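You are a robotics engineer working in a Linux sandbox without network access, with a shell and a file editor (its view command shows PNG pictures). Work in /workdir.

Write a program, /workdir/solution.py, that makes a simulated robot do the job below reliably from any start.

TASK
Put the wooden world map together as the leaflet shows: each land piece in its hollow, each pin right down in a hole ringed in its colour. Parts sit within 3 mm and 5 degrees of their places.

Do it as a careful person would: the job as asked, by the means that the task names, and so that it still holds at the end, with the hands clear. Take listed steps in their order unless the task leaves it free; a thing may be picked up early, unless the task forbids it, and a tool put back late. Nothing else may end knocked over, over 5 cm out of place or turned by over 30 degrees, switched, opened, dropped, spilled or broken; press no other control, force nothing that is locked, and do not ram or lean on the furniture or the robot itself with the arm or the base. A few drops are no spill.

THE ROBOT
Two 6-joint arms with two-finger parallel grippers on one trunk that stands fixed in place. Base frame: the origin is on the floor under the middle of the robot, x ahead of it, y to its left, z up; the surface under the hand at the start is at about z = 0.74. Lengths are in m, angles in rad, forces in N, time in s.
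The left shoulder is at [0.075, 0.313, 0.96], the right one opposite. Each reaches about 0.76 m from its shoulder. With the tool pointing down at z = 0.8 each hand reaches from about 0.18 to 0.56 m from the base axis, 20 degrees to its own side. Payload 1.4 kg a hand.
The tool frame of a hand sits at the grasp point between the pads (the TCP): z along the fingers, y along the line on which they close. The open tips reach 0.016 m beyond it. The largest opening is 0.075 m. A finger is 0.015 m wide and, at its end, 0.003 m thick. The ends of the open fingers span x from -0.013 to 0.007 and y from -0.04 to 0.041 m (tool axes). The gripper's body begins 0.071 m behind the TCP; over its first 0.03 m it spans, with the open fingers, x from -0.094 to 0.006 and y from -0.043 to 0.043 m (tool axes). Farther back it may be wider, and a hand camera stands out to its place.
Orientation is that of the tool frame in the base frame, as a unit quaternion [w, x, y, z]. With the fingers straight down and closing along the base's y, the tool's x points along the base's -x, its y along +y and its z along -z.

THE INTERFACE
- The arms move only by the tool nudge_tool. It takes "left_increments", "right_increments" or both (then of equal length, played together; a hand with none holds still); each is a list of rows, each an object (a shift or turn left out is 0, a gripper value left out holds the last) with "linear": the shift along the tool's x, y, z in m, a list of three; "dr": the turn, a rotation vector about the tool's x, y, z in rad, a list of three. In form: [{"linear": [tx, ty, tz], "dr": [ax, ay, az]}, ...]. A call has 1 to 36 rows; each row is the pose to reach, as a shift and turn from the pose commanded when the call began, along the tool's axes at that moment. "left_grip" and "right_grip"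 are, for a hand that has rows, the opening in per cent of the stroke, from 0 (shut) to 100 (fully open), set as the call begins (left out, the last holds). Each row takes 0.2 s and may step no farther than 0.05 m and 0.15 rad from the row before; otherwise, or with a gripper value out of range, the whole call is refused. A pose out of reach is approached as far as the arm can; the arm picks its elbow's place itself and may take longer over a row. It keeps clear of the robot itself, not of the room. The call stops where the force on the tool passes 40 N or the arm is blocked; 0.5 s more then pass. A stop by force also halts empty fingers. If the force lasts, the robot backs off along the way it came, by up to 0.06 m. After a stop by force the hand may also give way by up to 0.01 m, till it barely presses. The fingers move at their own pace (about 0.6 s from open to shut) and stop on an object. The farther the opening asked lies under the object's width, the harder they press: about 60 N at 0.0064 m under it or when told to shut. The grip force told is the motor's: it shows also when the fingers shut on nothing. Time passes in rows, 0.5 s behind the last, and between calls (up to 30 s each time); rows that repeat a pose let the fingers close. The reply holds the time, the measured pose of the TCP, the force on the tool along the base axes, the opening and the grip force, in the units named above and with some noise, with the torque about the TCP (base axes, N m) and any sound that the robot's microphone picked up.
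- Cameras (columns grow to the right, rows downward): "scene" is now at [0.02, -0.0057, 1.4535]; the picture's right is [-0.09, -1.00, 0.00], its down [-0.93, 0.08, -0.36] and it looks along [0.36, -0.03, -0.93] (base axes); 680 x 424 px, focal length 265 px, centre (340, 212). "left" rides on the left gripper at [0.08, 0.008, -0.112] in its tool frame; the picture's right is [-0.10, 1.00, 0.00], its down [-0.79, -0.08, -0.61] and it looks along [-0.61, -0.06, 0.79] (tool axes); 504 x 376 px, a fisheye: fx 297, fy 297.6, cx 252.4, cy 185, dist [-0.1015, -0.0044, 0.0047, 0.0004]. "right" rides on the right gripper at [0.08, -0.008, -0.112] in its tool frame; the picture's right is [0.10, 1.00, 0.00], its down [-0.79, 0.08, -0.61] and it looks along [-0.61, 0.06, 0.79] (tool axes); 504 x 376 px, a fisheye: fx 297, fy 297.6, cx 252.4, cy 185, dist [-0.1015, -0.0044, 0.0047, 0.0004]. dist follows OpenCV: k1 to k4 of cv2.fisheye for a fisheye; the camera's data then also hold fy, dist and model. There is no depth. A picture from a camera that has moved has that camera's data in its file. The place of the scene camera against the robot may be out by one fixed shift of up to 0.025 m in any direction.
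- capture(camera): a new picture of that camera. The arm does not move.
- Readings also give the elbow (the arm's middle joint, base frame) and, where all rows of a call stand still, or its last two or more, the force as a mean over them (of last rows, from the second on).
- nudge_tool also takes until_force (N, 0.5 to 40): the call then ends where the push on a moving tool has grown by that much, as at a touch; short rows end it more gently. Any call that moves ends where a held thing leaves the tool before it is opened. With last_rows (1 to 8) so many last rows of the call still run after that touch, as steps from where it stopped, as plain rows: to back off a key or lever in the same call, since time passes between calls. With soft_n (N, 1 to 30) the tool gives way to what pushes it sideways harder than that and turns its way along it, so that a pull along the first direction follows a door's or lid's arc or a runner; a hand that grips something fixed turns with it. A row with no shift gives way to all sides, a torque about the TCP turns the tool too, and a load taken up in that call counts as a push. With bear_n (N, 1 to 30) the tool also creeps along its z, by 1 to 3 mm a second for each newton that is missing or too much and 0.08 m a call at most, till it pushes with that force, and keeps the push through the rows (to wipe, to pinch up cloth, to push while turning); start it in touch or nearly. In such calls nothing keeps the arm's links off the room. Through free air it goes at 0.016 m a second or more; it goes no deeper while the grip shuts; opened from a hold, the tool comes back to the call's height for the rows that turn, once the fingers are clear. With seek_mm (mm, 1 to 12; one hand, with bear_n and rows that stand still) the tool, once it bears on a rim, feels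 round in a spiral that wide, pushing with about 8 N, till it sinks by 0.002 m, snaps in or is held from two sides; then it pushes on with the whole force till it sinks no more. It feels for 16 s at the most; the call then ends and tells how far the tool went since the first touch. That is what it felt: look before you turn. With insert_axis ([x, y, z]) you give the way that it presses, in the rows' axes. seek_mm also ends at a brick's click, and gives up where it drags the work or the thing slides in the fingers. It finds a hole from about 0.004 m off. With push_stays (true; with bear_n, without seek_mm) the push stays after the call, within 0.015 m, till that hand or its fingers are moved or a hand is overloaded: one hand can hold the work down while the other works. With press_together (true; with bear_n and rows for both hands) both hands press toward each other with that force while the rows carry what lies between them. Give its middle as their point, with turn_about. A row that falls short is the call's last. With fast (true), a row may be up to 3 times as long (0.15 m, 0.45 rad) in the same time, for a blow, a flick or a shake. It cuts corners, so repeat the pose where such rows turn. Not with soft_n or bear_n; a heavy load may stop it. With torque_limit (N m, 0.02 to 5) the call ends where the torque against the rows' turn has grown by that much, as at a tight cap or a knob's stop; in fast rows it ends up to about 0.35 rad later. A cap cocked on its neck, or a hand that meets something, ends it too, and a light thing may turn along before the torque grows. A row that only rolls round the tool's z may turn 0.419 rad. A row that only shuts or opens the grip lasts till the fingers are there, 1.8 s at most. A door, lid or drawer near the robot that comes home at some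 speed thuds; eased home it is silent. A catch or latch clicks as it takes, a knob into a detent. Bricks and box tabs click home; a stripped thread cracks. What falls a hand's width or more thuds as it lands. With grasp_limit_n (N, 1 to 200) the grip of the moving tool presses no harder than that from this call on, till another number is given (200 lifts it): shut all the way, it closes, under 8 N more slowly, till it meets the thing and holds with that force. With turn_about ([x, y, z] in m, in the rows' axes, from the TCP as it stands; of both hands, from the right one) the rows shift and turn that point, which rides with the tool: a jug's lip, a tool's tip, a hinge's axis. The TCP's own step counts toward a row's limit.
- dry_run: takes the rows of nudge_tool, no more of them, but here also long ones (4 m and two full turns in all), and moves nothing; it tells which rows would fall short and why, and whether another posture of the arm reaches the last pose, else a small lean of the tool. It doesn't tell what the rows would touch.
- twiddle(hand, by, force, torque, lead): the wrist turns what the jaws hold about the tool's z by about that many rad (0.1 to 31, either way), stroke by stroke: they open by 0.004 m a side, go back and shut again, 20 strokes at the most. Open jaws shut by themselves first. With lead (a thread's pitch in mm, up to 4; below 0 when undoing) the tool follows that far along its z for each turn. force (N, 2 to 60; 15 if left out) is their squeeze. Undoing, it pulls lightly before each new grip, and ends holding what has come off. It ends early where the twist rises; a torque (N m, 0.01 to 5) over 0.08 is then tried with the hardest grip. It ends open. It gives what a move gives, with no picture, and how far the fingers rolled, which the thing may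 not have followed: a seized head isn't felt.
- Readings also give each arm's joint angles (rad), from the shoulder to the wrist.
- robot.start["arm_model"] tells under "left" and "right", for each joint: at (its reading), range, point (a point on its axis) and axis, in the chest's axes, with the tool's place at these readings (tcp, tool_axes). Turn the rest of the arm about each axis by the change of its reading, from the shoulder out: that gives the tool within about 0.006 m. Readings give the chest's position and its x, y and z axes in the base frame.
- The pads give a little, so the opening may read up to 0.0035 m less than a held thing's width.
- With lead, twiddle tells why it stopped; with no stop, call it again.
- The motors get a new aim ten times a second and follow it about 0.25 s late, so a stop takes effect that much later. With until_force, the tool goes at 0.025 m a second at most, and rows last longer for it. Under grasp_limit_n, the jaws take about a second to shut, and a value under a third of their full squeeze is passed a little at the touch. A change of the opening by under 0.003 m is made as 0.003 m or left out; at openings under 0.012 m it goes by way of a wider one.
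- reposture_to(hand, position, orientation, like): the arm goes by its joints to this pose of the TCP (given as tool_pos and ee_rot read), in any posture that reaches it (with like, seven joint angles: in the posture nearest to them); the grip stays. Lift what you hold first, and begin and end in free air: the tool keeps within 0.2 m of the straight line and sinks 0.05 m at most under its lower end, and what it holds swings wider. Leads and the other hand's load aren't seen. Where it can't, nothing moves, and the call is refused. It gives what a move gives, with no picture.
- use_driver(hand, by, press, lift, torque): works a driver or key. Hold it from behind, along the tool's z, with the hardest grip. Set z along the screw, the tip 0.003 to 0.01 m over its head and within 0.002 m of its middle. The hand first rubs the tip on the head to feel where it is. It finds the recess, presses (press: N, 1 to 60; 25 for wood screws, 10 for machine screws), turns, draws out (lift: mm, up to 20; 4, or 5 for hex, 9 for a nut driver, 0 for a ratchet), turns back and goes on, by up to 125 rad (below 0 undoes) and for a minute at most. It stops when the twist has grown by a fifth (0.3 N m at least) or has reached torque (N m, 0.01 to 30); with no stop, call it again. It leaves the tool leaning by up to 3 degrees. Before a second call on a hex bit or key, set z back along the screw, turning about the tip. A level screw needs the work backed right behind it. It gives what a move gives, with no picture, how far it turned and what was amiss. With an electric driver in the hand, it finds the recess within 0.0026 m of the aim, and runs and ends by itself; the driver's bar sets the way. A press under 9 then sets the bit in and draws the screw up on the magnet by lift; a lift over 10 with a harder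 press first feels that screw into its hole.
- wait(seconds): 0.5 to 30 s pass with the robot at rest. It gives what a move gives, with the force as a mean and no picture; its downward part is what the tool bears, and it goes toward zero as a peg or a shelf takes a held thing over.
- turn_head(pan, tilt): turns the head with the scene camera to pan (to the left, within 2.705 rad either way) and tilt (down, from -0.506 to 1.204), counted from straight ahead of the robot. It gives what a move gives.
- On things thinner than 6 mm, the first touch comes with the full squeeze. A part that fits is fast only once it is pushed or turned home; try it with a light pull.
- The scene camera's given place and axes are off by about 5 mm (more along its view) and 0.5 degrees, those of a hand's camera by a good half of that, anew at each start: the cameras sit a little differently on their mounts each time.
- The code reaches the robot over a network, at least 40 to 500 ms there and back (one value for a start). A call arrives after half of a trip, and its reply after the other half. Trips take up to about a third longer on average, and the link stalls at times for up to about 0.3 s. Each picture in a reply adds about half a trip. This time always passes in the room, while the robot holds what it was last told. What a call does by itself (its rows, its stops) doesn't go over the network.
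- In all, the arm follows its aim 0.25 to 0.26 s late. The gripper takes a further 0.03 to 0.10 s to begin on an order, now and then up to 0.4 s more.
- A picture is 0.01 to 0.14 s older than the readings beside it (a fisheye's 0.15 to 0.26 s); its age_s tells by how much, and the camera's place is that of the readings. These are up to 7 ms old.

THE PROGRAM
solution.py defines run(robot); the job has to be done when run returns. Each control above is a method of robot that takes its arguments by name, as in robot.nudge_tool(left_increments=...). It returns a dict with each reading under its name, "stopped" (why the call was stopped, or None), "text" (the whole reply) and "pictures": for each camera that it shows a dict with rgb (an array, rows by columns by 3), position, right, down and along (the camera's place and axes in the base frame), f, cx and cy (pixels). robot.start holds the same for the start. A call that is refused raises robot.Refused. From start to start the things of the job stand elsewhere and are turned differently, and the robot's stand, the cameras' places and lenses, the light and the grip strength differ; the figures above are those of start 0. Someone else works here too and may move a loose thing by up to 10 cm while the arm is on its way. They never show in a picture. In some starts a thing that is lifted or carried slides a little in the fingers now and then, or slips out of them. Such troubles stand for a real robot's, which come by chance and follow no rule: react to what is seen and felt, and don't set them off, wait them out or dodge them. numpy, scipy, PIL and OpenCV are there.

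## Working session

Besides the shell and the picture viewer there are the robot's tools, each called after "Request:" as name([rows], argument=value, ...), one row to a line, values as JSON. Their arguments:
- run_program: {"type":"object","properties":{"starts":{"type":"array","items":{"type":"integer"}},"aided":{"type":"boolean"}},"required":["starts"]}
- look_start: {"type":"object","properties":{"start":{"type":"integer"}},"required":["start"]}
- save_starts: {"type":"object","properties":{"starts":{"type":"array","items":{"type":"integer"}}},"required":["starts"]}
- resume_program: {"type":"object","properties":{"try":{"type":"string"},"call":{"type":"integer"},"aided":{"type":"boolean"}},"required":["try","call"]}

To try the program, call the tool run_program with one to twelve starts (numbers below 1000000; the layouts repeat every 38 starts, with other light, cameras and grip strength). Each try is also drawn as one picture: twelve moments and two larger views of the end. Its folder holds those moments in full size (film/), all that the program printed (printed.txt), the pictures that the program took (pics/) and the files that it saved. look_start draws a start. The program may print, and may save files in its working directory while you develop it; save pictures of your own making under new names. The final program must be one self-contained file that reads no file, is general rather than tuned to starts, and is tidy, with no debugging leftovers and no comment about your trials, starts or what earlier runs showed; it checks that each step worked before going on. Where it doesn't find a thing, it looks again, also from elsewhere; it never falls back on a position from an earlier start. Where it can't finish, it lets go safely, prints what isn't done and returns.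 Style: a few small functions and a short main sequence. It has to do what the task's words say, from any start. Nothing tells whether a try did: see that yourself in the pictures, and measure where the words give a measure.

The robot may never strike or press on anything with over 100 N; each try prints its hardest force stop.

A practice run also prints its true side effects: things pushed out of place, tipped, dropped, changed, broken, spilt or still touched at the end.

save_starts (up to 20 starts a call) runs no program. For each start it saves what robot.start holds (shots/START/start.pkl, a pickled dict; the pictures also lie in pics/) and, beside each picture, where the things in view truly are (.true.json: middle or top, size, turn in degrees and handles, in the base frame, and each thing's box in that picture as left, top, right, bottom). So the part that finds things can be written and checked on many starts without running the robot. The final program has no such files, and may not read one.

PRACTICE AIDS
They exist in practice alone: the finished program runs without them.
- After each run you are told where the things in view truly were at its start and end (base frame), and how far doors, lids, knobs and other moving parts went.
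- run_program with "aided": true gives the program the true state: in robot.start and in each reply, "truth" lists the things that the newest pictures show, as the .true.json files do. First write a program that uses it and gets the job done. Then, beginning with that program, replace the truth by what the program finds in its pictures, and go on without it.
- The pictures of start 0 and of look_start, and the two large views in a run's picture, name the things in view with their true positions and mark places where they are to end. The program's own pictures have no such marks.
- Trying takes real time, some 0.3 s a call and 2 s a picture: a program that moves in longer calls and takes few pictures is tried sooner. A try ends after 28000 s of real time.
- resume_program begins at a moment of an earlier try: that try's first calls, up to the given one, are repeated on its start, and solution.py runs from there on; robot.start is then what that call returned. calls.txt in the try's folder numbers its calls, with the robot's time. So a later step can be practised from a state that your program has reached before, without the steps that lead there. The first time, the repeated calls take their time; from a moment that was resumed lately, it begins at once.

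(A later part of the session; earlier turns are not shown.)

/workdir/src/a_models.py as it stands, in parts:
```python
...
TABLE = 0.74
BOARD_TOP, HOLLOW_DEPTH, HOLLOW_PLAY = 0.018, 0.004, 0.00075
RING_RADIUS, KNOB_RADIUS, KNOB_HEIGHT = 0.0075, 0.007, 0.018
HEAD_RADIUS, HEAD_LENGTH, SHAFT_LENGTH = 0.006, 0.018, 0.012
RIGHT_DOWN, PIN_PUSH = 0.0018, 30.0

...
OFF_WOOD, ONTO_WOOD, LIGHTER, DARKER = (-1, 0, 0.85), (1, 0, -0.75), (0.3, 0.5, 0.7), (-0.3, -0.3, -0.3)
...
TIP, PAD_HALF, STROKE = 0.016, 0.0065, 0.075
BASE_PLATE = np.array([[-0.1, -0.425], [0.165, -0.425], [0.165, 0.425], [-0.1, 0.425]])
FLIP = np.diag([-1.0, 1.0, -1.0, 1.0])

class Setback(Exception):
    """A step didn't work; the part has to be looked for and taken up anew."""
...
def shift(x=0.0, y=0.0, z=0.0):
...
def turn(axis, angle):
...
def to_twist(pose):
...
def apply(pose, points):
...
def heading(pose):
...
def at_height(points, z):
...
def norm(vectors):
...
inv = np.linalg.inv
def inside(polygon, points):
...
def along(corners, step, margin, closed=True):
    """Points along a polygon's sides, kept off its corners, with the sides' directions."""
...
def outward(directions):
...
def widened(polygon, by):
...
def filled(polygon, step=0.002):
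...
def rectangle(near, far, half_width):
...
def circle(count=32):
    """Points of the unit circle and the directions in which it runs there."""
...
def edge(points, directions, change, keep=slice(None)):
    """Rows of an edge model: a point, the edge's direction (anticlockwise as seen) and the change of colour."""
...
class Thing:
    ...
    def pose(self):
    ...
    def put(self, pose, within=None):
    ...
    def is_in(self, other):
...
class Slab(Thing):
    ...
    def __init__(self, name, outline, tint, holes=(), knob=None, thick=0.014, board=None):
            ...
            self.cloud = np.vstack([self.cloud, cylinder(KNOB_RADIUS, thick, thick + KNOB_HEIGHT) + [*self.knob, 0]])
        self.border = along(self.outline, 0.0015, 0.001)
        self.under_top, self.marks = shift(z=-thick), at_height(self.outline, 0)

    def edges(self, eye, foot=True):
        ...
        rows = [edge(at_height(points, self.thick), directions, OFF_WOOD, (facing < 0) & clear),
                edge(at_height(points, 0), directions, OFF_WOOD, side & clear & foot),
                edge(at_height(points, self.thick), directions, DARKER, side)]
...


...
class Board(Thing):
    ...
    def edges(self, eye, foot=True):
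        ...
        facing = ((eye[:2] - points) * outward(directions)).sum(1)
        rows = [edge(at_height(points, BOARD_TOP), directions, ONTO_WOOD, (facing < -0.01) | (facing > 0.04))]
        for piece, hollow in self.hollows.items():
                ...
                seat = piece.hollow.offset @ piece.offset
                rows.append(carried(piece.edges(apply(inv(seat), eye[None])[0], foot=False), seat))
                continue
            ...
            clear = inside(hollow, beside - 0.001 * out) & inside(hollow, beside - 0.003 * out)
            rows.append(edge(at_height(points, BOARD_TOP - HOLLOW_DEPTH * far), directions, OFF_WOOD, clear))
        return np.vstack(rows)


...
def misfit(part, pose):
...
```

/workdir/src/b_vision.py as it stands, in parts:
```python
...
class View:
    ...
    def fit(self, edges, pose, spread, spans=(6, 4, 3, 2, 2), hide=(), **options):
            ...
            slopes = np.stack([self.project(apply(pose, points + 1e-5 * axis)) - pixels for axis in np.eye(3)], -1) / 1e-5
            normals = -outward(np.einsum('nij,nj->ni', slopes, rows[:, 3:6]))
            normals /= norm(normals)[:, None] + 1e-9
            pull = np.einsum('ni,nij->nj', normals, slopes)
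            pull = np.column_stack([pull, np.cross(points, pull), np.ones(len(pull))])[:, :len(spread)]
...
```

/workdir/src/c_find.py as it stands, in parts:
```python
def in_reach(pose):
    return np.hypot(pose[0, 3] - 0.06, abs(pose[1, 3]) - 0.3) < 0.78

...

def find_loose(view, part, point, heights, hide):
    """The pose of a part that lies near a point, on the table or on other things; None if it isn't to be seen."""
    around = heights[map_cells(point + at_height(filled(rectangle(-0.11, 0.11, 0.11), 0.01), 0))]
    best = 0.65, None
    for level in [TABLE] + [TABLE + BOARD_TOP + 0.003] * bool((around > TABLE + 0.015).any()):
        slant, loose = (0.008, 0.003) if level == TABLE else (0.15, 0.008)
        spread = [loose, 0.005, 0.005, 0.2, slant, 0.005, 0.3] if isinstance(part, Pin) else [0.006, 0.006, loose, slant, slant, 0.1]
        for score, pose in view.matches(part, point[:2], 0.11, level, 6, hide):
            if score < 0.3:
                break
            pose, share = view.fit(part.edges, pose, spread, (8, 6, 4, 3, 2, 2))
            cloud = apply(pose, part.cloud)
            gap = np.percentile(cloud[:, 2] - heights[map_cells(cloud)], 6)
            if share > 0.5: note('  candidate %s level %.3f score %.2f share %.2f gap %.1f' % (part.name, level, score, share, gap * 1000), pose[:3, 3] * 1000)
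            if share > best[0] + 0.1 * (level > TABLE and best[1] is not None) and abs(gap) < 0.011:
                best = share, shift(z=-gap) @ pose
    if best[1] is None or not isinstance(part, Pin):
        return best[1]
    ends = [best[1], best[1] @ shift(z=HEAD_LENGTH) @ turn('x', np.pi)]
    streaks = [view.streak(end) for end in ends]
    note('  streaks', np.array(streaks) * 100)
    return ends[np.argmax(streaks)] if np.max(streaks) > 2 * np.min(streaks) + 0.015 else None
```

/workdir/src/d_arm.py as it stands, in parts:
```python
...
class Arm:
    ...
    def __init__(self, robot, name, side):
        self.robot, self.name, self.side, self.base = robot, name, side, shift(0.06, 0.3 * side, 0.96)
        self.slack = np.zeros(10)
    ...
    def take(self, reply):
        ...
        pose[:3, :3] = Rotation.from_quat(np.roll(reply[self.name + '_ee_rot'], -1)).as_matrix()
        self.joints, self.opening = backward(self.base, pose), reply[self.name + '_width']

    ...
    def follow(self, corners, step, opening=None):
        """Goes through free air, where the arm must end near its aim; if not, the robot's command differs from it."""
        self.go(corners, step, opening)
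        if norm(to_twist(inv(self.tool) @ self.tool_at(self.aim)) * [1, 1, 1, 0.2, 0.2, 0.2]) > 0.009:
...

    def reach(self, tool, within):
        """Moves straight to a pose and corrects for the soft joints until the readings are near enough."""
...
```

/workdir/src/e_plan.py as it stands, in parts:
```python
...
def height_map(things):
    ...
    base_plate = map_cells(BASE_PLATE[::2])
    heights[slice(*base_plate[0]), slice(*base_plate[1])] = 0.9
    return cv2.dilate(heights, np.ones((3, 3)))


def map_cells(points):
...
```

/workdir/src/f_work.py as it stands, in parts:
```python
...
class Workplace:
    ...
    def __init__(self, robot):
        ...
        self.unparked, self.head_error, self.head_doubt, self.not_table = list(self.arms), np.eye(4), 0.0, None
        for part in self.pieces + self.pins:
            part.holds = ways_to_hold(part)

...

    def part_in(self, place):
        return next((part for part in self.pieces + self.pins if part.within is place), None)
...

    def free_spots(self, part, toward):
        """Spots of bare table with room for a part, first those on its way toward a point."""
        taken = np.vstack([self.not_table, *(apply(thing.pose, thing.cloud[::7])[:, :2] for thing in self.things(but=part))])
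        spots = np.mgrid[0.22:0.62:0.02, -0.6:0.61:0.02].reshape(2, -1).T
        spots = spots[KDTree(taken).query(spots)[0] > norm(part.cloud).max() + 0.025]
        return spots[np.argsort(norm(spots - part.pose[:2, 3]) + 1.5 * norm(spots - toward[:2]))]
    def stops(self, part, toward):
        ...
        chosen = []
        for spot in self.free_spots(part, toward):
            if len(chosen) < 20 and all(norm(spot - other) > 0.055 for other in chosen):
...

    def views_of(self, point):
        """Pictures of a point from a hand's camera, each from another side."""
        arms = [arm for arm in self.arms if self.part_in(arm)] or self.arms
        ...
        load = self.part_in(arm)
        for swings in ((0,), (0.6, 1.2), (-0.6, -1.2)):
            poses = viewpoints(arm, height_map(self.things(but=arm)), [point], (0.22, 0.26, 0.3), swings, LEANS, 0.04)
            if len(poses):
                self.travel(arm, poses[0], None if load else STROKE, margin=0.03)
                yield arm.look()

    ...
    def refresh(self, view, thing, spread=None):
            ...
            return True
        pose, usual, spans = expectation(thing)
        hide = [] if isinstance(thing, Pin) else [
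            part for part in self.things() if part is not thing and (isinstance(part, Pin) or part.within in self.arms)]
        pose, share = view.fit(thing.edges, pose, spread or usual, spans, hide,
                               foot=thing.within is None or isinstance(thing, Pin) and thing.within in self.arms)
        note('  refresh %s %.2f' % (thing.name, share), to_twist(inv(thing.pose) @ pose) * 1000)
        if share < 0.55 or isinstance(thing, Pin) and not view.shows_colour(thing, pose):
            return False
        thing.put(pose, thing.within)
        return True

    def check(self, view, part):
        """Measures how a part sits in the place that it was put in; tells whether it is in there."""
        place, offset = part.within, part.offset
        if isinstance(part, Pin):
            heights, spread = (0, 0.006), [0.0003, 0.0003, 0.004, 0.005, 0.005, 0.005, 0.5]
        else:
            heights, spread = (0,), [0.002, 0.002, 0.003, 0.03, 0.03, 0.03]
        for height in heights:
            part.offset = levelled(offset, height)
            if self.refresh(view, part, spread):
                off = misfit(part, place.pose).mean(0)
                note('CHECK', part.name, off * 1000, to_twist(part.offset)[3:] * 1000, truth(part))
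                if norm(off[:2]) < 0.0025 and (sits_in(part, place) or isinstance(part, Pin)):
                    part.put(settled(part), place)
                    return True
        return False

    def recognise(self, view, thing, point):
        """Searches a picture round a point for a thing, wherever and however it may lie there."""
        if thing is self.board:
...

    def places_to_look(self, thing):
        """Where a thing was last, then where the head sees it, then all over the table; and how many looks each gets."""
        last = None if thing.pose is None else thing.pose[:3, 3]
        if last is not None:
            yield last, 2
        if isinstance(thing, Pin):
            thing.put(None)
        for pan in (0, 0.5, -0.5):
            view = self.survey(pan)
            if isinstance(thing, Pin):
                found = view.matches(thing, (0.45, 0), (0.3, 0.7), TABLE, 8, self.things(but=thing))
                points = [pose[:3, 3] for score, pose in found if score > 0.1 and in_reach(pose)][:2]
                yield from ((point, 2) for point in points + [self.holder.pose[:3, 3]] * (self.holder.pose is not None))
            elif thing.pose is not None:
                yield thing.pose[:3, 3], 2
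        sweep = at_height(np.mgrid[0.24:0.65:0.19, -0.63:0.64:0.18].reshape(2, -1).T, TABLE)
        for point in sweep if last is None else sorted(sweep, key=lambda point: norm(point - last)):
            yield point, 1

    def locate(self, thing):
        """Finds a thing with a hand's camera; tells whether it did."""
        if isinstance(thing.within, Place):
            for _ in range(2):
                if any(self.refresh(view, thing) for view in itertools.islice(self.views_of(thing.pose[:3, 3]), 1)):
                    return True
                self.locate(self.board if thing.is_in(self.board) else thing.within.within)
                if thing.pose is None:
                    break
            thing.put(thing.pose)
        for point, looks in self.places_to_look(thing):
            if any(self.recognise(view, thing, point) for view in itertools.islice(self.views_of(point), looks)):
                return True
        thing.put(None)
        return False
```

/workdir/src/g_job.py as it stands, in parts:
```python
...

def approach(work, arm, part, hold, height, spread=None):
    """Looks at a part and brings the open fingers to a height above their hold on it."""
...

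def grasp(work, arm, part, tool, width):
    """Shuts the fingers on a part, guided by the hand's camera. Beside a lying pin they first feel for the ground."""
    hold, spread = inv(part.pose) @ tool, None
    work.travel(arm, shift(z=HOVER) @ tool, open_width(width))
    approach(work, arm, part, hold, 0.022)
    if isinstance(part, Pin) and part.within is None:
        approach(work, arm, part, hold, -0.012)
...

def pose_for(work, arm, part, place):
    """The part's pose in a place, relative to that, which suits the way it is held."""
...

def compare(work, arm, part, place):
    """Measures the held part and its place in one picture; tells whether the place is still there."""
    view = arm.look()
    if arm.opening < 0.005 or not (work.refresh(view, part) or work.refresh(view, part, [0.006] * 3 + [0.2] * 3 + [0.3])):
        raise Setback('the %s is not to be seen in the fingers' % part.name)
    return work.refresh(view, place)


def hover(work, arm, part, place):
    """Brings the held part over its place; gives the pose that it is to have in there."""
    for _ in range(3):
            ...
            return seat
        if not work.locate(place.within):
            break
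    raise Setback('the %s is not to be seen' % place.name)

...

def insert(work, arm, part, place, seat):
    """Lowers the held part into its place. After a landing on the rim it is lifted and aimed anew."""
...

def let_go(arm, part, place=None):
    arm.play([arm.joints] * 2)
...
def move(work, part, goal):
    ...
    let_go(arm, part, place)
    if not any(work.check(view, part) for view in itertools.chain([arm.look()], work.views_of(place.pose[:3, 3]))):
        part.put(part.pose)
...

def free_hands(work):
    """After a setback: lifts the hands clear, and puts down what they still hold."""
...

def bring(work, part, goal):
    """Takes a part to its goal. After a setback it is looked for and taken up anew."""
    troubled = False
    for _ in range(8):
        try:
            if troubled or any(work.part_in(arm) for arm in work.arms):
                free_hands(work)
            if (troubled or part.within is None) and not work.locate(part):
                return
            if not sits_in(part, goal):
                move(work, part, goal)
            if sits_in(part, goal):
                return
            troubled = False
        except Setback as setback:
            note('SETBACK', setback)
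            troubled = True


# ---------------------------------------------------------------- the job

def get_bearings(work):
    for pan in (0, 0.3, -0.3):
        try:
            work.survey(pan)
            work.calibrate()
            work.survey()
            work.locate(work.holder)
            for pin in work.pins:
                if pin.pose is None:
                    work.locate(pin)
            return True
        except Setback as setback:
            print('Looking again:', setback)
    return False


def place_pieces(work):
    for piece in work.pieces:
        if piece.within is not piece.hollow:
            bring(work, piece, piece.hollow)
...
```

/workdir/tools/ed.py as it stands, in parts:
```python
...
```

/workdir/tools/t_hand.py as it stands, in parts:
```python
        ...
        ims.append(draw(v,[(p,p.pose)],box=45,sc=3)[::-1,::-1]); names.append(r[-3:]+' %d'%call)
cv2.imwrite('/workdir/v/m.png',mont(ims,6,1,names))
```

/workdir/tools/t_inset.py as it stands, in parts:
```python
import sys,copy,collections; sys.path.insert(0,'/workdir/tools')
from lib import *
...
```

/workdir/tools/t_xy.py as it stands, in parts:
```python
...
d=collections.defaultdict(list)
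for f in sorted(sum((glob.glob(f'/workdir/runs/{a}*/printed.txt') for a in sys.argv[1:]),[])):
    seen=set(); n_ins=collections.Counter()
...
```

```bash
cd /workdir && cat > tools/t_res.py <<'E'
import sys; sys.path.insert(0,'/workdir/tools')
from lib import *
from mont import mont
ims=[];names=[]
for a in sys.argv[1:]:
    r,cs=a.split(':')
    for call,w,v,T,arm in moments(r,set(map(int,cs.split(',')))):
        p=w.part_in(arm) or min([p for p in w.pieces if p.pose is not None],key=lambda p:norm(p.pose[:3,3]-arm.tool[:3,3]))
        w.refresh(v,p,[.002]*3+[.03]*3); w.refresh(v,w.board)
        sc=2; im=draw(v,[],sc=sc)
        for t,col in ((w.board,(0,255,0)),(p,(0,0,255))):
            rows=t.edges(apply(inv(t.pose),v.pose[None,:3,3])[0],foot=False); P=v.project(apply(t.pose,rows[:,:3])); D=v.project(apply(t.pose,rows[:,:3]+1e-5*rows[:,3:6]))-P
            N=-outward(D); N/=norm(N)[:,None]; o,s=v.find_edges(P,N,rows[:,6:],3); b=v.sample(v.hidden_by([p] if t is not p and p.within is arm else []),P[None])[0]
            for q,n,oo,ss,bb in zip(P,N,o,s,b):
                if ss>.025 and not bb: cv2.line(im,tuple(int(c) for c in (q+.5)*sc),tuple(int(c) for c in (q+.5+n*oo*12)*sc),col,1)
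        ims.append(im[:540][::-1,::-1]); names.append(r[-3:]+' %d'%call)
cv2.imwrite('/workdir/v/m.png',mont(ims,2,1,names))
E
python tools/t_res.py 017_start1:161,209 017_start2:162,474 >/dev/null
```

```text
(no output)
```

View /workdir/v/m.png

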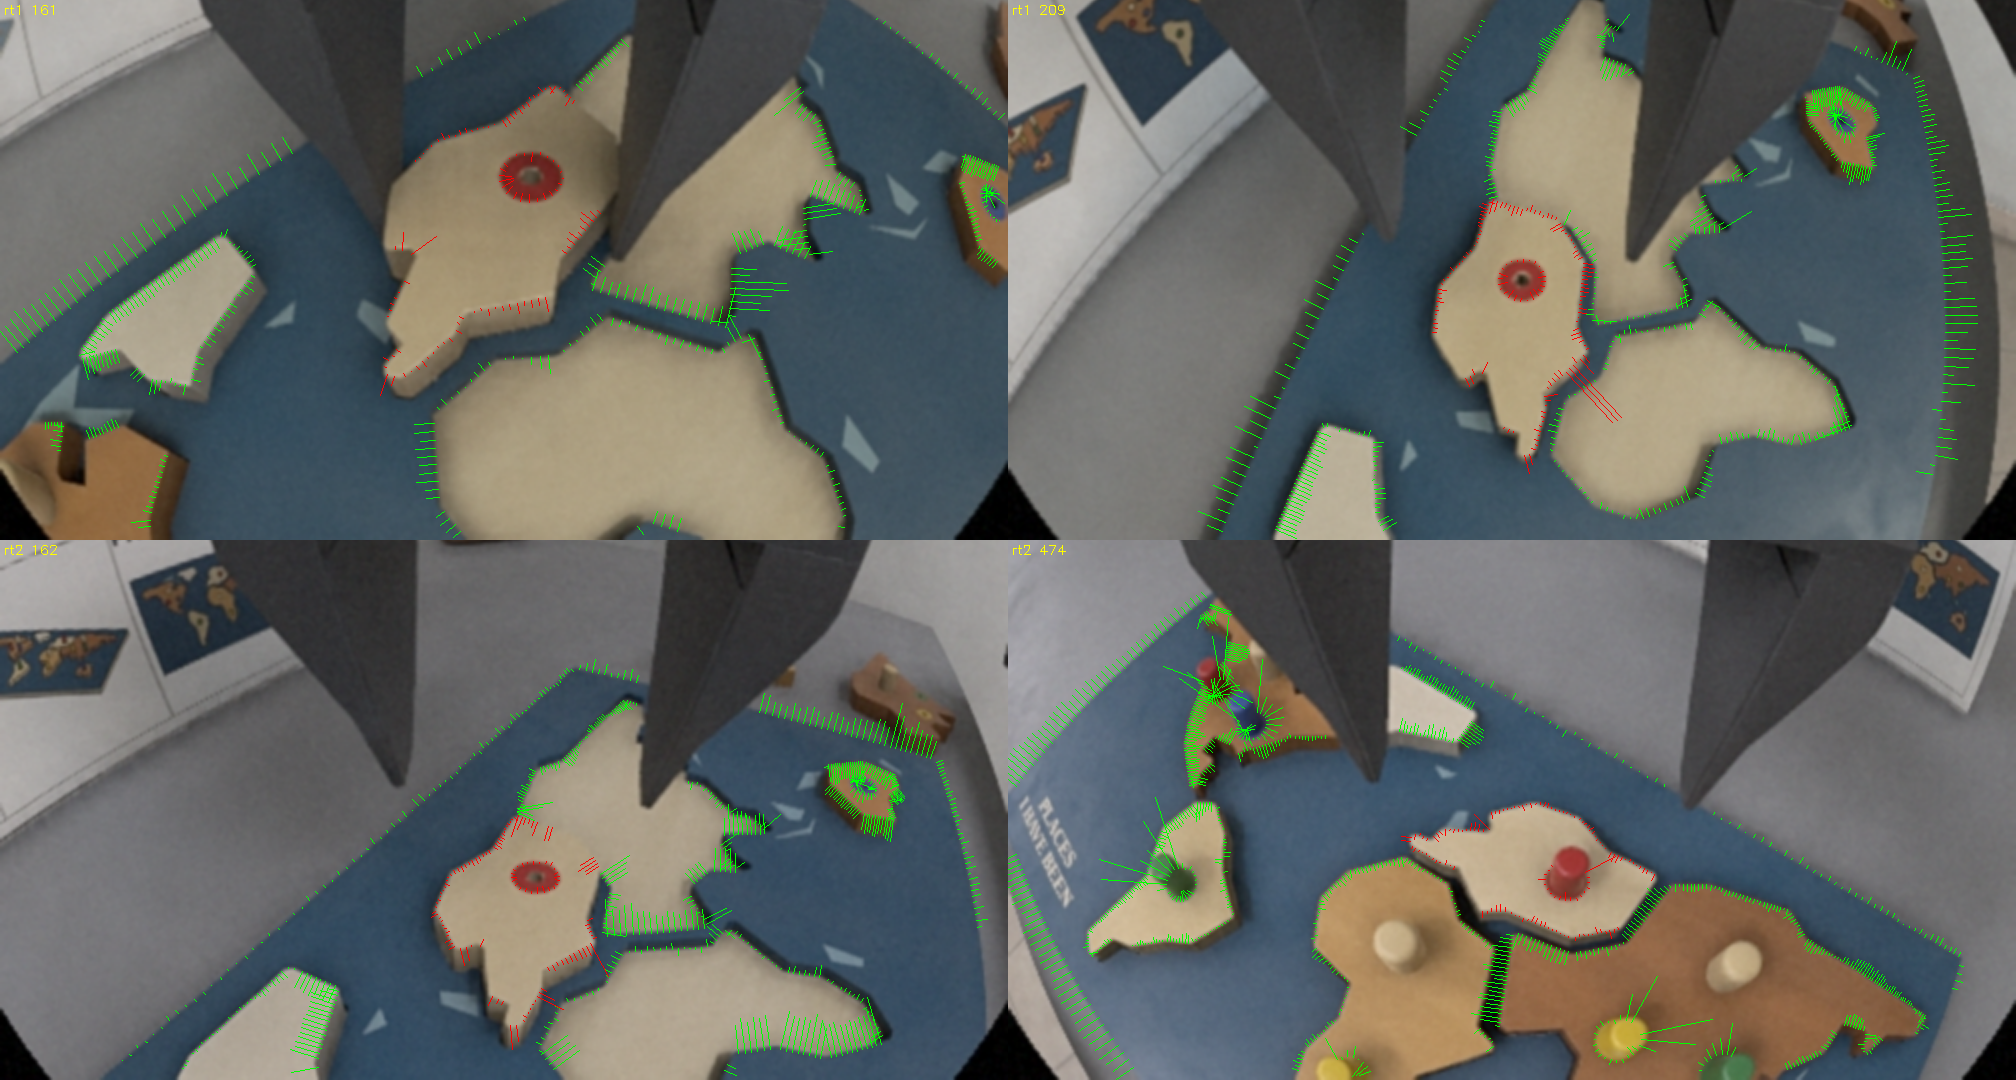

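```bash
cd /workdir && cat > tools/t_class.py <<'E'
import sys,collections; sys.path.insert(0,'/workdir/tools')
from lib import *
import lib
lib.note=lambda *a:None
names=['rim far','rim near','hol near','hol far','hol depth','rim px','hol px']
for r in sorted(sum((glob.glob(f'/workdir/runs/{a}*') for a in sys.argv[1:]),[])):
  r=r.split('/')[-1]; acc={'left':[np.eye(8)*1e-3,np.zeros(8)],'right':[np.eye(8)*1e-3,np.zeros(8)]}
  for call,w,v,T,a in moments(r):
    if a is None or call<45 or sum(p.within is p.hollow for p in w.pieces)>5 or norm(a.tool[:2,3]-w.board.pose[:2,3])>.2: continue
    b=w.board; hide=[p for p in w.pieces if p.within is not None]
    def edges(eye,foot=True):
        pts,d=along(b.outline,.004,.003); f=((eye[:2]-pts)*outward(d)).sum(1); k=(f<-.01)|(f>.04)
        rows=[edge(at_height(pts,BOARD_TOP),d,ONTO_WOOD,k)]; cl=[(f>0)[k]*1]
        for piece,h in b.hollows.items():
            if piece.within is piece.hollow: continue
            pts,d=along(h,.002,.0012); out=outward(d); far=((eye[:2]-pts)*out).sum(1)<0
            beside=pts+(eye[:2]-pts)*(np.where(far,1,-1)*HOLLOW_DEPTH/(eye[2]-BOARD_TOP))[:,None]; k=inside(h,beside-.001*out)&inside(h,beside-.003*out)
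            rows.append(edge(at_height(pts,BOARD_TOP-HOLLOW_DEPTH*far),d,OFF_WOOD,k)); cl.append(2+far[k])
        edges.cl=np.concatenate(cl); return np.vstack(rows)
    pose,sh=v.fit(edges,b.pose,[.004]*3+[.02]*3,(10,8,6,4,3,2,2),hide)
    if sh<.7: continue
    rows=edges(apply(inv(pose),v.pose[None,:3,3])[0]); cl=edges.cl; X=rows[:,:3]; P=v.project(apply(pose,X))
    S=np.stack([v.project(apply(pose,X+1e-5*ax))-P for ax in np.eye(3)],-1)/1e-5; N=-outward(np.einsum('nij,nj->ni',S,rows[:,3:6])); N/=norm(N)[:,None]
    pull=np.einsum('ni,nij->nj',N,S)/1000; o,s=v.find_edges(P,N,rows[:,6:],2); ok=(s>.04)&(v.sample(v.hidden_by(hide),P[None])[0]==0)&(abs(o)<1.5)
    g=(pull[:,:2]*outward(rows[:,3:5])).sum(1); rad=P-v.centre
    B=np.column_stack([g*(cl==k) for k in range(4)]+[pull[:,2]*(cl==3),(rad*N).sum(1)/100,N[:,0],N[:,1]])[ok]; A=np.column_stack([pull,np.cross(X,pull)])[ok]
    Q=np.linalg.qr(A)[0]; B=B-Q@(Q.T@B); acc[a.name][0]+=B.T@B; acc[a.name][1]+=B.T@o[ok]
  for k,(H,g) in acc.items(): print(r,k,np.linalg.solve(H[:5,:5],g[:5]),'with lens',np.linalg.solve(H,g))
E
python tools/t_class.py 017
```

```text
017_start1 left [-0.03  0.   -0.07  0.09 -0.8 ] with lens [-0.08  0.   -0.1   0.09 -0.78  0.1   0.74  0.14]
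017_start1 right [ 0.25  0.   -0.15  0.15 -0.8 ] with lens [ 0.12  0.   -0.16  0.18 -0.83  0.04 -0.03  0.85]
017_start2 left [ 0.17  0.   -0.12  0.24 -0.12] with lens [ 0.1   0.   -0.13  0.24 -0.1   0.06  0.95  0.11]
017_start2 right [ 0.04  0.   -0.08  0.12 -0.95] with lens [ 0.05  0.   -0.12  0.15 -0.93  0.05  0.93  0.76]
017_start20 left [-0.01  0.   -0.06  0.23 -0.77] with lens [-0.06  0.   -0.09  0.23 -0.75  0.07  0.9   0.05]
017_start20 right [0. 0. 0. 0. 0.] with lens [0. 0. 0. 0. 0. 0. 0. 0.]
017_start3 left [ 0.34  0.   -0.18  0.26 -0.39] with lens [-0.28  0.   -0.14  0.33 -0.58  0.43  1.71  0.26]
017_start3 right [ 0.16  2.17 -0.12  0.11 -0.86] with lens [ 0.16  2.25 -0.16  0.11 -0.83 -0.01  1.22  0.55]
017_start7 left [-0.03  0.   -0.1   0.29 -0.67] with lens [-0.09  0.   -0.11  0.3  -0.66  0.15  0.48  0.3 ]
017_start7 right [ 0.33  0.   -0.04  0.09 -0.14] with lens [ 0.36  0.   -0.02  0.1  -0.2   0.65  0.15 -0.89]
017_start8 left [ 0.04  0.97 -0.06  0.2  -0.59] with lens [ 0.1   0.93 -0.08  0.2  -0.53 -0.01  1.52  0.14]
017_start8 right [ 0.32  0.   -0.15  0.17 -0.83] with lens [ 0.19  0.   -0.15  0.17 -0.82  0.22  0.23  0.71]
```

```bash
cd /workdir && cp -r src src_v3 && cat > /tmp/e.py <<'E'
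import sys; sys.path.insert(0,'/workdir/tools')
from ed import *
A='src/a_models.py'
sub(A,"BOARD_TOP, HOLLOW_DEPTH, HOLLOW_PLAY = 0.018, 0.004, 0.00075","BOARD_TOP, SEA_LAYER, HOLLOW_DEPTH, HOLLOW_PLAY = 0.018, 0.0045, 0.004, 0.00075")
sub(A,"RIGHT_DOWN, PIN_PUSH = 0.0018, 30.0","RIGHT_DOWN, PIN_PUSH, TIME_ALLOWED = 0.0018, 30.0, 3600")
sub(A,"self.border = along(self.outline, 0.0015, 0.001)","self.border = along(widened(self.outline, -0.00013), 0.0015, 0.001)")
sub(A,"edge(at_height(points, 0), directions, OFF_WOOD, side & clear & foot)","edge(at_height(points, 0.0007), directions, OFF_WOOD, side & clear & foot)")
sub(A,"""        rows = [edge(at_height(points, BOARD_TOP), directions, ONTO_WOOD, (facing < -0.01) | (facing > 0.04))]""",
"""        rows = [edge(at_height(points, BOARD_TOP - SEA_LAYER * (facing > 0)), directions, ONTO_WOOD,
                     (facing < -0.01) | (facing > 0.04))]""")
sub(A,"foot=False), seat))","foot=False)[::3], seat))")
sub(A,"BOARD_TOP - HOLLOW_DEPTH * far","BOARD_TOP - SEA_LAYER * far")

C='src/c_find.py'
between(C,"def find_loose",None,'''def find_loose(view, part, point, heights, hide):
    """The pose of a part that lies near a point, on the table or on other things; None if it isn't to be seen."""
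    is_pin, best = isinstance(part, Pin), (0.65, None)
    around = heights[map_cells(point + at_height(filled(rectangle(-0.11, 0.11, 0.11), 0.01), 0))]
    for level in [TABLE] + [TABLE + BOARD_TOP + 0.003] * bool((around > TABLE + 0.015).any()):
        slant, loose = (0.008, 0.003) if level == TABLE else (0.15, 0.008)
        spread = [loose, 0.005, 0.005, 0.2, 0.005, 0.005, 0.3] if is_pin else [0.006, 0.006, loose, slant, slant, 0.1]
        for score, pose in view.matches(part, point[:2], 0.11, level, 6, hide):
            if score < 0.3:
                break
            pose, share = view.fit(part.edges, pose, spread, (8, 6, 4, 3, 2, 2))
            cloud = apply(pose, part.cloud)
            ground = heights[map_cells(cloud)]
            gap = cloud[:, 2].min() - np.median(ground) if is_pin else np.percentile(cloud[:, 2] - ground, 6)
            if share > 0.5: note('  candidate %s level %.3f score %.2f share %.2f gap %.1f' % (part.name, level, score, share, gap * 1000), pose[:3, 3] * 1000)
            if share > best[0] + 0.1 * (level > TABLE and best[1] is not None) and abs(gap) < 0.011:
                best = share, shift(z=-gap) @ pose
    return right_way_round(view, best[1]) if is_pin and best[1] is not None else best[1]


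def right_way_round(view, pose):
    """The pose of a lying pin with its shaft at the end where it shows; None if the picture doesn't tell."""
    ends = [pose, pose @ shift(z=HEAD_LENGTH) @ turn('x', np.pi)]
    streaks = [view.streak(end) for end in ends]
    note('  streaks', np.array(streaks) * 100)
    return ends[np.argmax(streaks)] if np.max(streaks) > 2 * np.min(streaks) + 0.015 else None

''')

D='src/d_arm.py'
sub(D,"""        self.joints, self.opening = backward(self.base, pose), reply[self.name + '_width']""",
"""        self.joints, self.opening, self.time = backward(self.base, pose), reply[self.name + '_width'], reply['time_s']""")
between(D,"        self.go(corners, step, opening)","    def reach",'''        for way in (corners, corners[-1:]):
            self.go(way, step, opening)
            if norm(to_twist(inv(self.tool) @ self.tool_at(self.aim)) * [1, 1, 1, 0.2, 0.2, 0.2]) < 0.009:
                return
            note('RESYNC', to_twist(inv(self.tool) @ self.tool_at(self.aim)) * 1000)
            self.aim = self.joints

''')

E='src/e_plan.py'
sub(E,"""    heights[slice(*base_plate[0]), slice(*base_plate[1])] = 0.9
""","""    heights[slice(*base_plate[0]), slice(*base_plate[1])] = 0.9
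    for side in (1, -1):
        cv2.circle(heights, [int(cell) for cell in map_cells(ARM_FOOT * [1, side, 1])[::-1]], int(0.078 / MAP_CELL), 1.02, -1)
""")
sub(D,"shift(0.06, 0.3 * side, 0.96)","shift(*ARM_FOOT * [1, side, 1])")
sub(A,"FLIP = np.diag","ARM_FOOT = np.array([0.06, 0.3, 0.96])\nFLIP = np.diag")
sub(C,"np.hypot(pose[0, 3] - 0.06, abs(pose[1, 3]) - 0.3) < 0.78","norm(abs(pose[:2, 3]) - ARM_FOOT[:2]) < 0.78")

F='src/f_work.py'
sub(F,"""    def part_in(self, place):""","""    def time_is_up(self):
        return max(arm.time for arm in self.arms) > TIME_ALLOWED

    def part_in(self, place):""")
sub(F,"""    def free_spots(self, part, toward):
        \"\"\"Spots of bare table with room for a part, first those on its way toward a point.\"\"\"""","""    def free_spots(self, part, toward, room):
        \"\"\"Spots of bare table with some room round a part, first those on its way toward a point.\"\"\"""")
sub(F,"norm(part.cloud).max() + 0.025]","norm(part.cloud).max() + room]")
sub(F,"self.free_spots(part, toward):","self.free_spots(part, toward, 0.025):")
sub(F,"""        for swings in ((0,), (0.6, 1.2), (-0.6, -1.2)):
            poses = viewpoints(arm, height_map(self.things(but=arm)), [point], (0.22, 0.26, 0.3), swings, LEANS, 0.04)""",
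"""        for swing in (0, 1.2, -1.2, 0.6, -0.6):
            poses = viewpoints(arm, height_map(self.things(but=arm)), [point], (0.22, 0.26, 0.3), [swing], LEANS, 0.04)""")
sub(F,"""    def views_of(self, point):
        \"\"\"Pictures of a point from a hand's camera, each from another side.\"\"\"""","""    def views_of(self, point, count):
        \"\"\"Up to so many pictures of a point from a hand's camera, each from another side.\"\"\"""")
sub(F,"""            if len(poses):
                self.travel(arm, poses[0], None if load else STROKE, margin=0.03)
""","""            if len(poses) and count and not self.time_is_up():
                count -= 1
                self.travel(arm, poses[0], None if load else STROKE, margin=0.03)
""")
between(F,"        pose, usual, spans = expectation(thing)","    def recognise",'''        pose, usual, spans = expectation(thing)
        if isinstance(thing, Pin):
            pose, share = view.fit(thing.edges, pose, spread or usual, spans, foot=not isinstance(thing.within, Place))
            seen = share > 0.3 if thing.within in self.arms else share > 0.55 and view.shows_colour(thing, pose)
        else:
            hide = [part for part in self.things() if part is not thing and (part in self.pins or part.within in self.arms)]
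            pose, share = view.fit(thing.edges, pose, spread or usual, spans, hide, foot=thing.within is None)
            seen = share > 0.55
        note('  refresh %s %.2f' % (thing.name, share), to_twist(inv(thing.pose) @ pose) * 1000, '' if seen else 'UNSEEN')
        if seen:
            thing.put(pose, thing.within)
        return seen

    def check(self, view, part):
        """Measures how a part sits in the place that it was put in; tells whether it is in there."""
        place, is_pin = part.within, isinstance(part, Pin)
        spread = [0.0003, 0.0003, 0.004, 0.005, 0.005, 0.005, 0.5] if is_pin else [0.002, 0.002, 0.003, 0.03, 0.03, 0.03]
        for height in (0, 0.006) if is_pin else (0,):
            part.offset = shift(z=height)
            if self.refresh(view, part, spread):
                off = misfit(part, place.pose)
                note('CHECK', part.name, off.mean(0) * 1000, to_twist(part.offset)[3:] * 1000, 'top %.1f' % (off[:, 2].max() * 1000), truth(part))
                if is_pin or sits_in(part, place) and off[:, 2].max() < 0.0028 and norm(off[:, :2].mean(0)) < 0.0025:
                    self.refresh(view, part)
                    part.put(settled(part), place)
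                    return True
        part.offset = np.eye(4)
        return False

''')
between(F,"    def places_to_look",None,'''    def places_to_look(self, thing):
        """Where a thing was last, then where the head sees it, then all over the table; and how many looks each gets."""
        last = None if thing.pose is None else thing.pose[:3, 3]
        if last is not None:
            yield last, 3
        if isinstance(thing, Pin):
            thing.put(None)
        for pan in (0, 0.5, -0.5):
            view = self.survey(pan)
            if isinstance(thing, Pin):
                found = view.matches(thing, (0.45, 0), (0.3, 0.7), TABLE, 8, self.things(but=thing))
                points = [pose[:3, 3] for score, pose in found if score > 0.1 and in_reach(pose)][:2]
                yield from ((point, 3) for point in points + [self.holder.pose[:3, 3]] * (self.holder.pose is not None))
            elif thing.pose is not None:
                yield thing.pose[:3, 3], 2
        sweep = at_height(np.mgrid[0.24:0.65:0.19, -0.63:0.64:0.18].reshape(2, -1).T, TABLE)
        for point in sweep if last is None else sorted(sweep, key=lambda point: norm(point - last)):
            yield point, 1

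    def confirm(self, part):
        """Looks whether a part is still in its place, which may itself have been moved; if not, it counts as loose."""
        for counted in (False, True):
            if part.pose is None:
                return False
            if any(self.check(view, part) for view in self.views_of(part.pose[:3, 3], 1 + counted)):
                return True
            if not counted:
                self.locate(self.board if part.is_in(self.board) else part.within.within)
        part.put(part.pose)
        return False

    def locate(self, thing):
        """Finds a thing with a hand's camera; tells whether it did."""
        if isinstance(thing.within, Place) and self.confirm(thing):
            return True
        for point, looks in self.places_to_look(thing):
            if any(self.recognise(view, thing, point) for view in self.views_of(point, looks)):
                return True
        return False
''')
sub(F,"""        for counted in (False, True):
            if part.pose is None:
                return False
            if any(self.check(view, part) for view in self.views_of(part.pose[:3, 3], 1 + counted)):
                return True
            if not counted:
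                self.locate(self.board if part.is_in(self.board) else part.within.within)
        part.put(part.pose)
        return False
""","""        if any(self.check(view, part) for view in self.views_of(part.pose[:3, 3], 1)):
            return True
        self.locate(self.board if part.is_in(self.board) else part.within.within)
        if part.pose is not None and any(self.check(view, part) for view in self.views_of(part.pose[:3, 3], 2)):
            return True
        part.put(part.pose)
        return False
""")
sub(F,"""                yield from ((point, 3) for point in points + [self.holder.pose[:3, 3]] * (self.holder.pose is not None))
""","""                yield from ((point, 3) for point in points)
                if self.holder.pose is not None:
                    yield self.holder.pose[:3, 3], 2
""")

G='src/g_job.py'
between(G,"def approach","def pose_for",'''def sight(work, arm, part, tool, spread=None):
    """Looks at a part again; gives the tool's pose for the grasp, moved along. A pin gets lined up by the fingers."""
    before = part.pose
    if not work.refresh(arm.look(), part, spread) or norm(misfit(part, before)[:, :2]).max() > 0.02:
        raise Setback('the %s is no longer where it was' % part.name)
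    moved = part.pose @ inv(before) @ tool
    return shift(*(moved - tool)[:3, 3]) @ tool if isinstance(part, Pin) else moved


def descend(arm, tool, within):
    arm.reach(tool, within)
    note('at', to_twist(inv(tool) @ arm.tool) * 1000, force(arm))
    if norm(arm.tool[:3, 3] - tool[:3, 3]) > within + 0.003:
        raise Setback("the fingers of the %s hand don't get down" % arm.name)


def shut_on(arm, part, width):
    arm.grip(0)
    note('width %.1f %.1f' % (width * 1000, arm.opening * 1000))
    if not (2 * HEAD_RADIUS if isinstance(part, Pin) else width) - 0.005 < arm.opening < width + 0.003:
        arm.grip(open_width(width))
        raise Setback('the fingers missed the %s' % part.name)


def grasp(work, arm, part, tool, width):
    """Shuts the fingers on a part, guided by the hand's camera."""
    tool = sight(work, arm, part, tool)
    descend(arm, shift(z=0.022) @ tool, 0.0045)
    descend(arm, sight(work, arm, part, tool), 0.0013)
    shut_on(arm, part, width)
    work.refresh(arm.look(), part)


def grasp_lying(work, arm, pin, tool, width):
    """Shuts the fingers on a lying pin. They first feel for the ground, whose height tells how far off the pin lies."""
    hold = inv(pin.pose) @ tool
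    tool = sight(work, arm, pin, tool)
    arm.go(arm.joints_for(shift(z=(0.025, 0.008, -0.012)) @ tool), 0.01)
    arm.play([arm.joints] * 2)
    felt = shift(z=(arm.tool - tool)[2, 3] + 0.0014)
    note('felt %.1f' % (felt[2, 3] * 1000))
    pin.put(felt @ pin.pose)
    arm.rise(HOVER)
    tool = sight(work, arm, pin, felt @ tool, [0.0001, 0.01, 0.01, 0.15, 0.002, 0.002, 3])
    descend(arm, shift(z=0.018) @ tool, 0.0045)
    descend(arm, tool, 0.0013)
    shut_on(arm, pin, width)
    pin.put(shift(*(tool - arm.tool)[:3, 3]) @ arm.tool @ inv(hold))


''')
between(G,"def compare","def hover",'''def compare(work, arm, part, place):
    """Measures the held part and its place in one picture; tells whether the place is still there."""
    view = arm.look()
    seen = work.refresh(view, part) or isinstance(part, Pin) or work.refresh(view, part, [0.006] * 3 + [0.2] * 3)
    if arm.opening < 0.005 or not seen:
        raise Setback('the %s has slipped in the fingers' % part.name)
    return work.refresh(view, place)


''')
sub(G,"""        if not work.locate(place.within):
            break
""","""        if not (work.confirm if place in work.holes else work.locate)(place.within):
            break
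""")
between(G,"def insert","def let_go",'''def past_rim(arm, piece, off):
    """Whether a piece that is so far off its seat is in its hollow. A picture tells least along the line of sight."""
    ray = (piece.pose - arm.tool @ arm.mount)[:3, 3]
    return norm(off - 0.6 * ray * (off @ ray) / (ray @ ray)) < 0.002 and off[2] < HOLLOW_DEPTH - 0.0012


def insert(work, arm, part, place, seat):
    """Lowers the held part into its place. After a landing on the rim it is lifted and aimed anew, ever farther aside."""
    target = place.pose @ seat
    lower(arm, part, target, [place.depth + 0.003])
    off = measure(work, arm, part, place, seat)
    for attempt in range(14):
        aside = 0.14 * place.depth * np.sqrt(max(attempt - 1, 0)) * circle(13)[0][5 * attempt % 13]
        yaw = heading(inv(place.pose @ seat) @ part.pose)
        target = shift(*0.8 * (aside - off[:2])) @ target @ turn('z', -0.8 * yaw)
        lower(arm, part, target, (place.depth + 0.008, place.depth - 0.001, -0.008))
        off = measure(work, arm, part, place, seat)
        if isinstance(part, Slab):
            if past_rim(arm, part, off):
                return
        elif place.colour is None:
            if off[2] < place.depth / 2:
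                return
        elif off[2] < place.depth + min(0.0006 * attempt - 0.0024, 0) and norm(off[:2]) < 0.007:
            arm.push(part.pose[:3, 3], off[2], PIN_PUSH)
            if measure(work, arm, part, place, seat)[2] < max(off[2] - 0.002, place.depth / 2):
                return
    raise Setback("the %s doesn't go into the %s" % (part.name, place.name))


''')
sub(G,"""    grasp(work, arm, part, tool, width)
""","""    work.travel(arm, shift(z=HOVER) @ tool, open_width(width))
    (grasp_lying if isinstance(part, Pin) and part.within is None else grasp)(work, arm, part, tool, width)
""")
between(G,"    if not any(work.check(view, part) for view in itertools.chain","def free_hands",'''    if not (work.check(arm.look(), part) or work.confirm(part)):
        raise Setback("the %s doesn't sit right in the %s" % (part.name, place.name))


def put_aside(work, arm, part):
    """Sets a part down, as it is held, on a free spot of the table in easy reach."""
    spots = work.free_spots(part, np.array([0.4, 0.4 * arm.side]), 0.04)
    down = shift(*spots.T, TABLE - apply(part.pose, part.cloud)[:, 2].min())[:, None]
    tools = (down @ turn('z', [0, 0.8, -0.8, 1.6, -1.6]) @ shift(*-part.pose[:2, 3]) @ arm.tool).reshape(-1, 4, 4)
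    tools = tools[np.isfinite(posture_cost(arm, tools))]
    tools = tools[clearance(height_map(work.things(but=arm)), tools, hand_cloud(open_width(arm.opening))) > -0.006]
    if not len(tools):
        raise Setback('there is no room to put the %s down' % part.name)
    work.travel(arm, shift(z=0.04) @ tools[0])
    arm.go([arm.joints_for(shift(z=-0.01) @ tools[0])], 0.005)
    let_go(arm, part)


''')
between(G,"def bring",None,'''def bring(work, part, goal):
    """Takes a part to its goal. After a setback it is looked for and taken up anew, maybe with another hold."""
    troubled = False
    for _ in range(8):
        try:
            if troubled or any(work.part_in(arm) for arm in work.arms):
                free_hands(work)
            if work.time_is_up() or not goal.is_in(work.board):
                return
            if (troubled or part.within is None) and not work.locate(part):
                return
            if not sits_in(part, goal):
                move(work, part, goal)
            if sits_in(part, goal):
                return
            troubled = False
        except Setback as setback:
            note('SETBACK', setback)
            part.holds[2] += work.chance.uniform(0, 0.7, len(part.holds[2]))
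            troubled = True


# ---------------------------------------------------------------- the job

def get_bearings(work):
    for pan in (0, 0.3, -0.3):
        try:
            work.survey(pan)
            work.calibrate()
            work.survey()
            work.locate(work.holder)
            for pin in work.pins:
                if pin.pose is None:
                    work.locate(pin)
            return True
        except Setback as setback:
            print('Looking again:', setback)
    return False


def place_pieces(work):
    for piece in work.pieces:
        if piece.within is not piece.hollow:
            bring(work, piece, piece.hollow)


def place_pins(work):
    """Fills the holes farthest from the holder first, while no pins stand in the way of the leaning hand."""
    holes = [hole for hole in work.holes if hole.is_in(work.board)]
    source = work.board if work.holder.pose is None else work.holder
    done = []
    for hole in sorted(holes, key=lambda hole: -norm(hole.pose[:2, 3] - source.pose[:2, 3])):
        pins = [pin for pin in work.pins if pin.colour == hole.colour and pin.within not in done]
        pin = min(pins, key=lambda pin: (pin.within is not hole, pin.within in work.holes, pin.pose is None))
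        if work.part_in(hole) in (None, pin) and not sits_in(pin, hole):
            bring(work, pin, hole)
        if not hole.is_in(work.board):
            return
        done.append(hole)


def inspect(work):
    """Looks at every piece and its pins once more; what doesn't sit right counts as loose again."""
    for piece in work.pieces:
        if piece.within is piece.hollow:
            parts = [piece] + [pin for pin in work.pins if pin.is_in(piece)]
            for view in work.views_of(piece.pose[:3, 3], 1):
                parts = [part for part in parts if not work.check(view, part)]
            for part in parts:
                if part.is_in(work.board):
                    work.confirm(part)


def undone(work):
    loose = [piece.name for piece in work.pieces if piece.within is not piece.hollow]
    return loose + ['the %s pin of %s' % (hole.colour, hole.within.name) for hole in work.holes
                    if not any(sits_in(pin, hole) for pin in work.pins)]


def run(robot):
    work = Workplace(robot)
    for _ in range(4 if get_bearings(work) else 0):
        with contextlib.suppress(Setback):
            place_pieces(work)
            place_pins(work)
            free_hands(work)
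            inspect(work)
            if not undone(work):
                break
    with contextlib.suppress(Setback):
        work.park()
    print('Not done: ' + ', '.join(undone(work)) if undone(work) else 'The map is complete.')
''')
E
python /tmp/e.py && python tools/build.py --calls 800 --setbacks 6 && grep -n "views_of\|free_spots" src/*.py
```

```text
1551 lines
src/f_work.py:35:    def free_spots(self, part, toward, room):
src/f_work.py:45:        for spot in self.free_spots(part, toward, 0.025):
src/f_work.py:79:    def views_of(self, point, count):
src/f_work.py:260:        if any(self.check(view, part) for view in self.views_of(part.pose[:3, 3], 1)):
src/f_work.py:263:        if part.pose is not None and any(self.check(view, part) for view in self.views_of(part.pose[:3, 3], 2)):
src/f_work.py:273:            if any(self.recognise(view, thing, point) for view in self.views_of(point, looks)):
src/g_job.py:158:    spots = work.free_spots(part, np.array([0.4, 0.4 * arm.side]), 0.04)
src/g_job.py:247:            for view in work.views_of(piece.pose[:3, 3], 1):
```

```bash
cd /workdir && python - <<'E'
import sys; sys.path.insert(0,'/workdir/tools')
from ed import *
sub('src/f_work.py',"""        for part in self.pieces + self.pins:
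            part.holds""","""        self.chance = np.random.default_rng(0)
        for part in self.pieces + self.pins:
            part.holds""")
E
(python tools/t_plan.py 7 8 9 17 20 22 24 26 27 34 > /tmp/p1.txt 2>&1 &) ; python tools/t_plan.py 28 29 30 31 32 33 35 36 37 11 18; sleep 20; cat /tmp/p1.txt
```

```text
28 1s blu/Aus:L50>50 | gre/Asi:L50>50
29 0s 
30 0s 
31 2s Aus:R43>43
32 1s blu/Aus:L50>50 | gre/Asi:L50>50
33 2s Aus:R43>43
35 1s blu/Aus:L50>50
36 2s Aus:R50>50s R0>0
37 1s blu/Aus:L50>50 | gre/Asi:L50>50
11 0s 
18 2s Sou:L0>0s R17>17 | Nor:L0>0s R0>0
7 2s yel/Afr:L26>26s R45>45
8 2s blu/Aus:L0>0s L40>50 | gre/Asi:L50>50
9 0s gre/Asi:L50>50 | yel/Asi:NOWAY | yel? | red? | gre? | blu? | red?
17 2s blu/Aus:L0>0s L40>50 | yel/Asi:L40>50
20 2s yel/Asi:L40>50h L0>0 | yel/Afr:L0>0s L40>50
22 0s yel/Asi:NOWAY
24 1s blu/Aus:L45>45 | yel?
26 2s Sou:NOWAY | blu/Aus:L0>0s L40>50 | gre/Asi:L50>50
27 4s Eur:R34>34s R0>0 | blu/Aus:L50>50 | gre/Asi:L50>50 | yel/Asi:L0>0s L40>50 | yel?
34 3s Gre:L0>0s R17>17 | blu/Aus:L50>50 | gre/Asi:L50>50 | yel/Asi:L50>50 | yel? | red/Eur:L50>50 | red?
```

```bash
cd /workdir && python tools/build.py --calls 800 --setbacks 6
```

```text
1552 lines
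```

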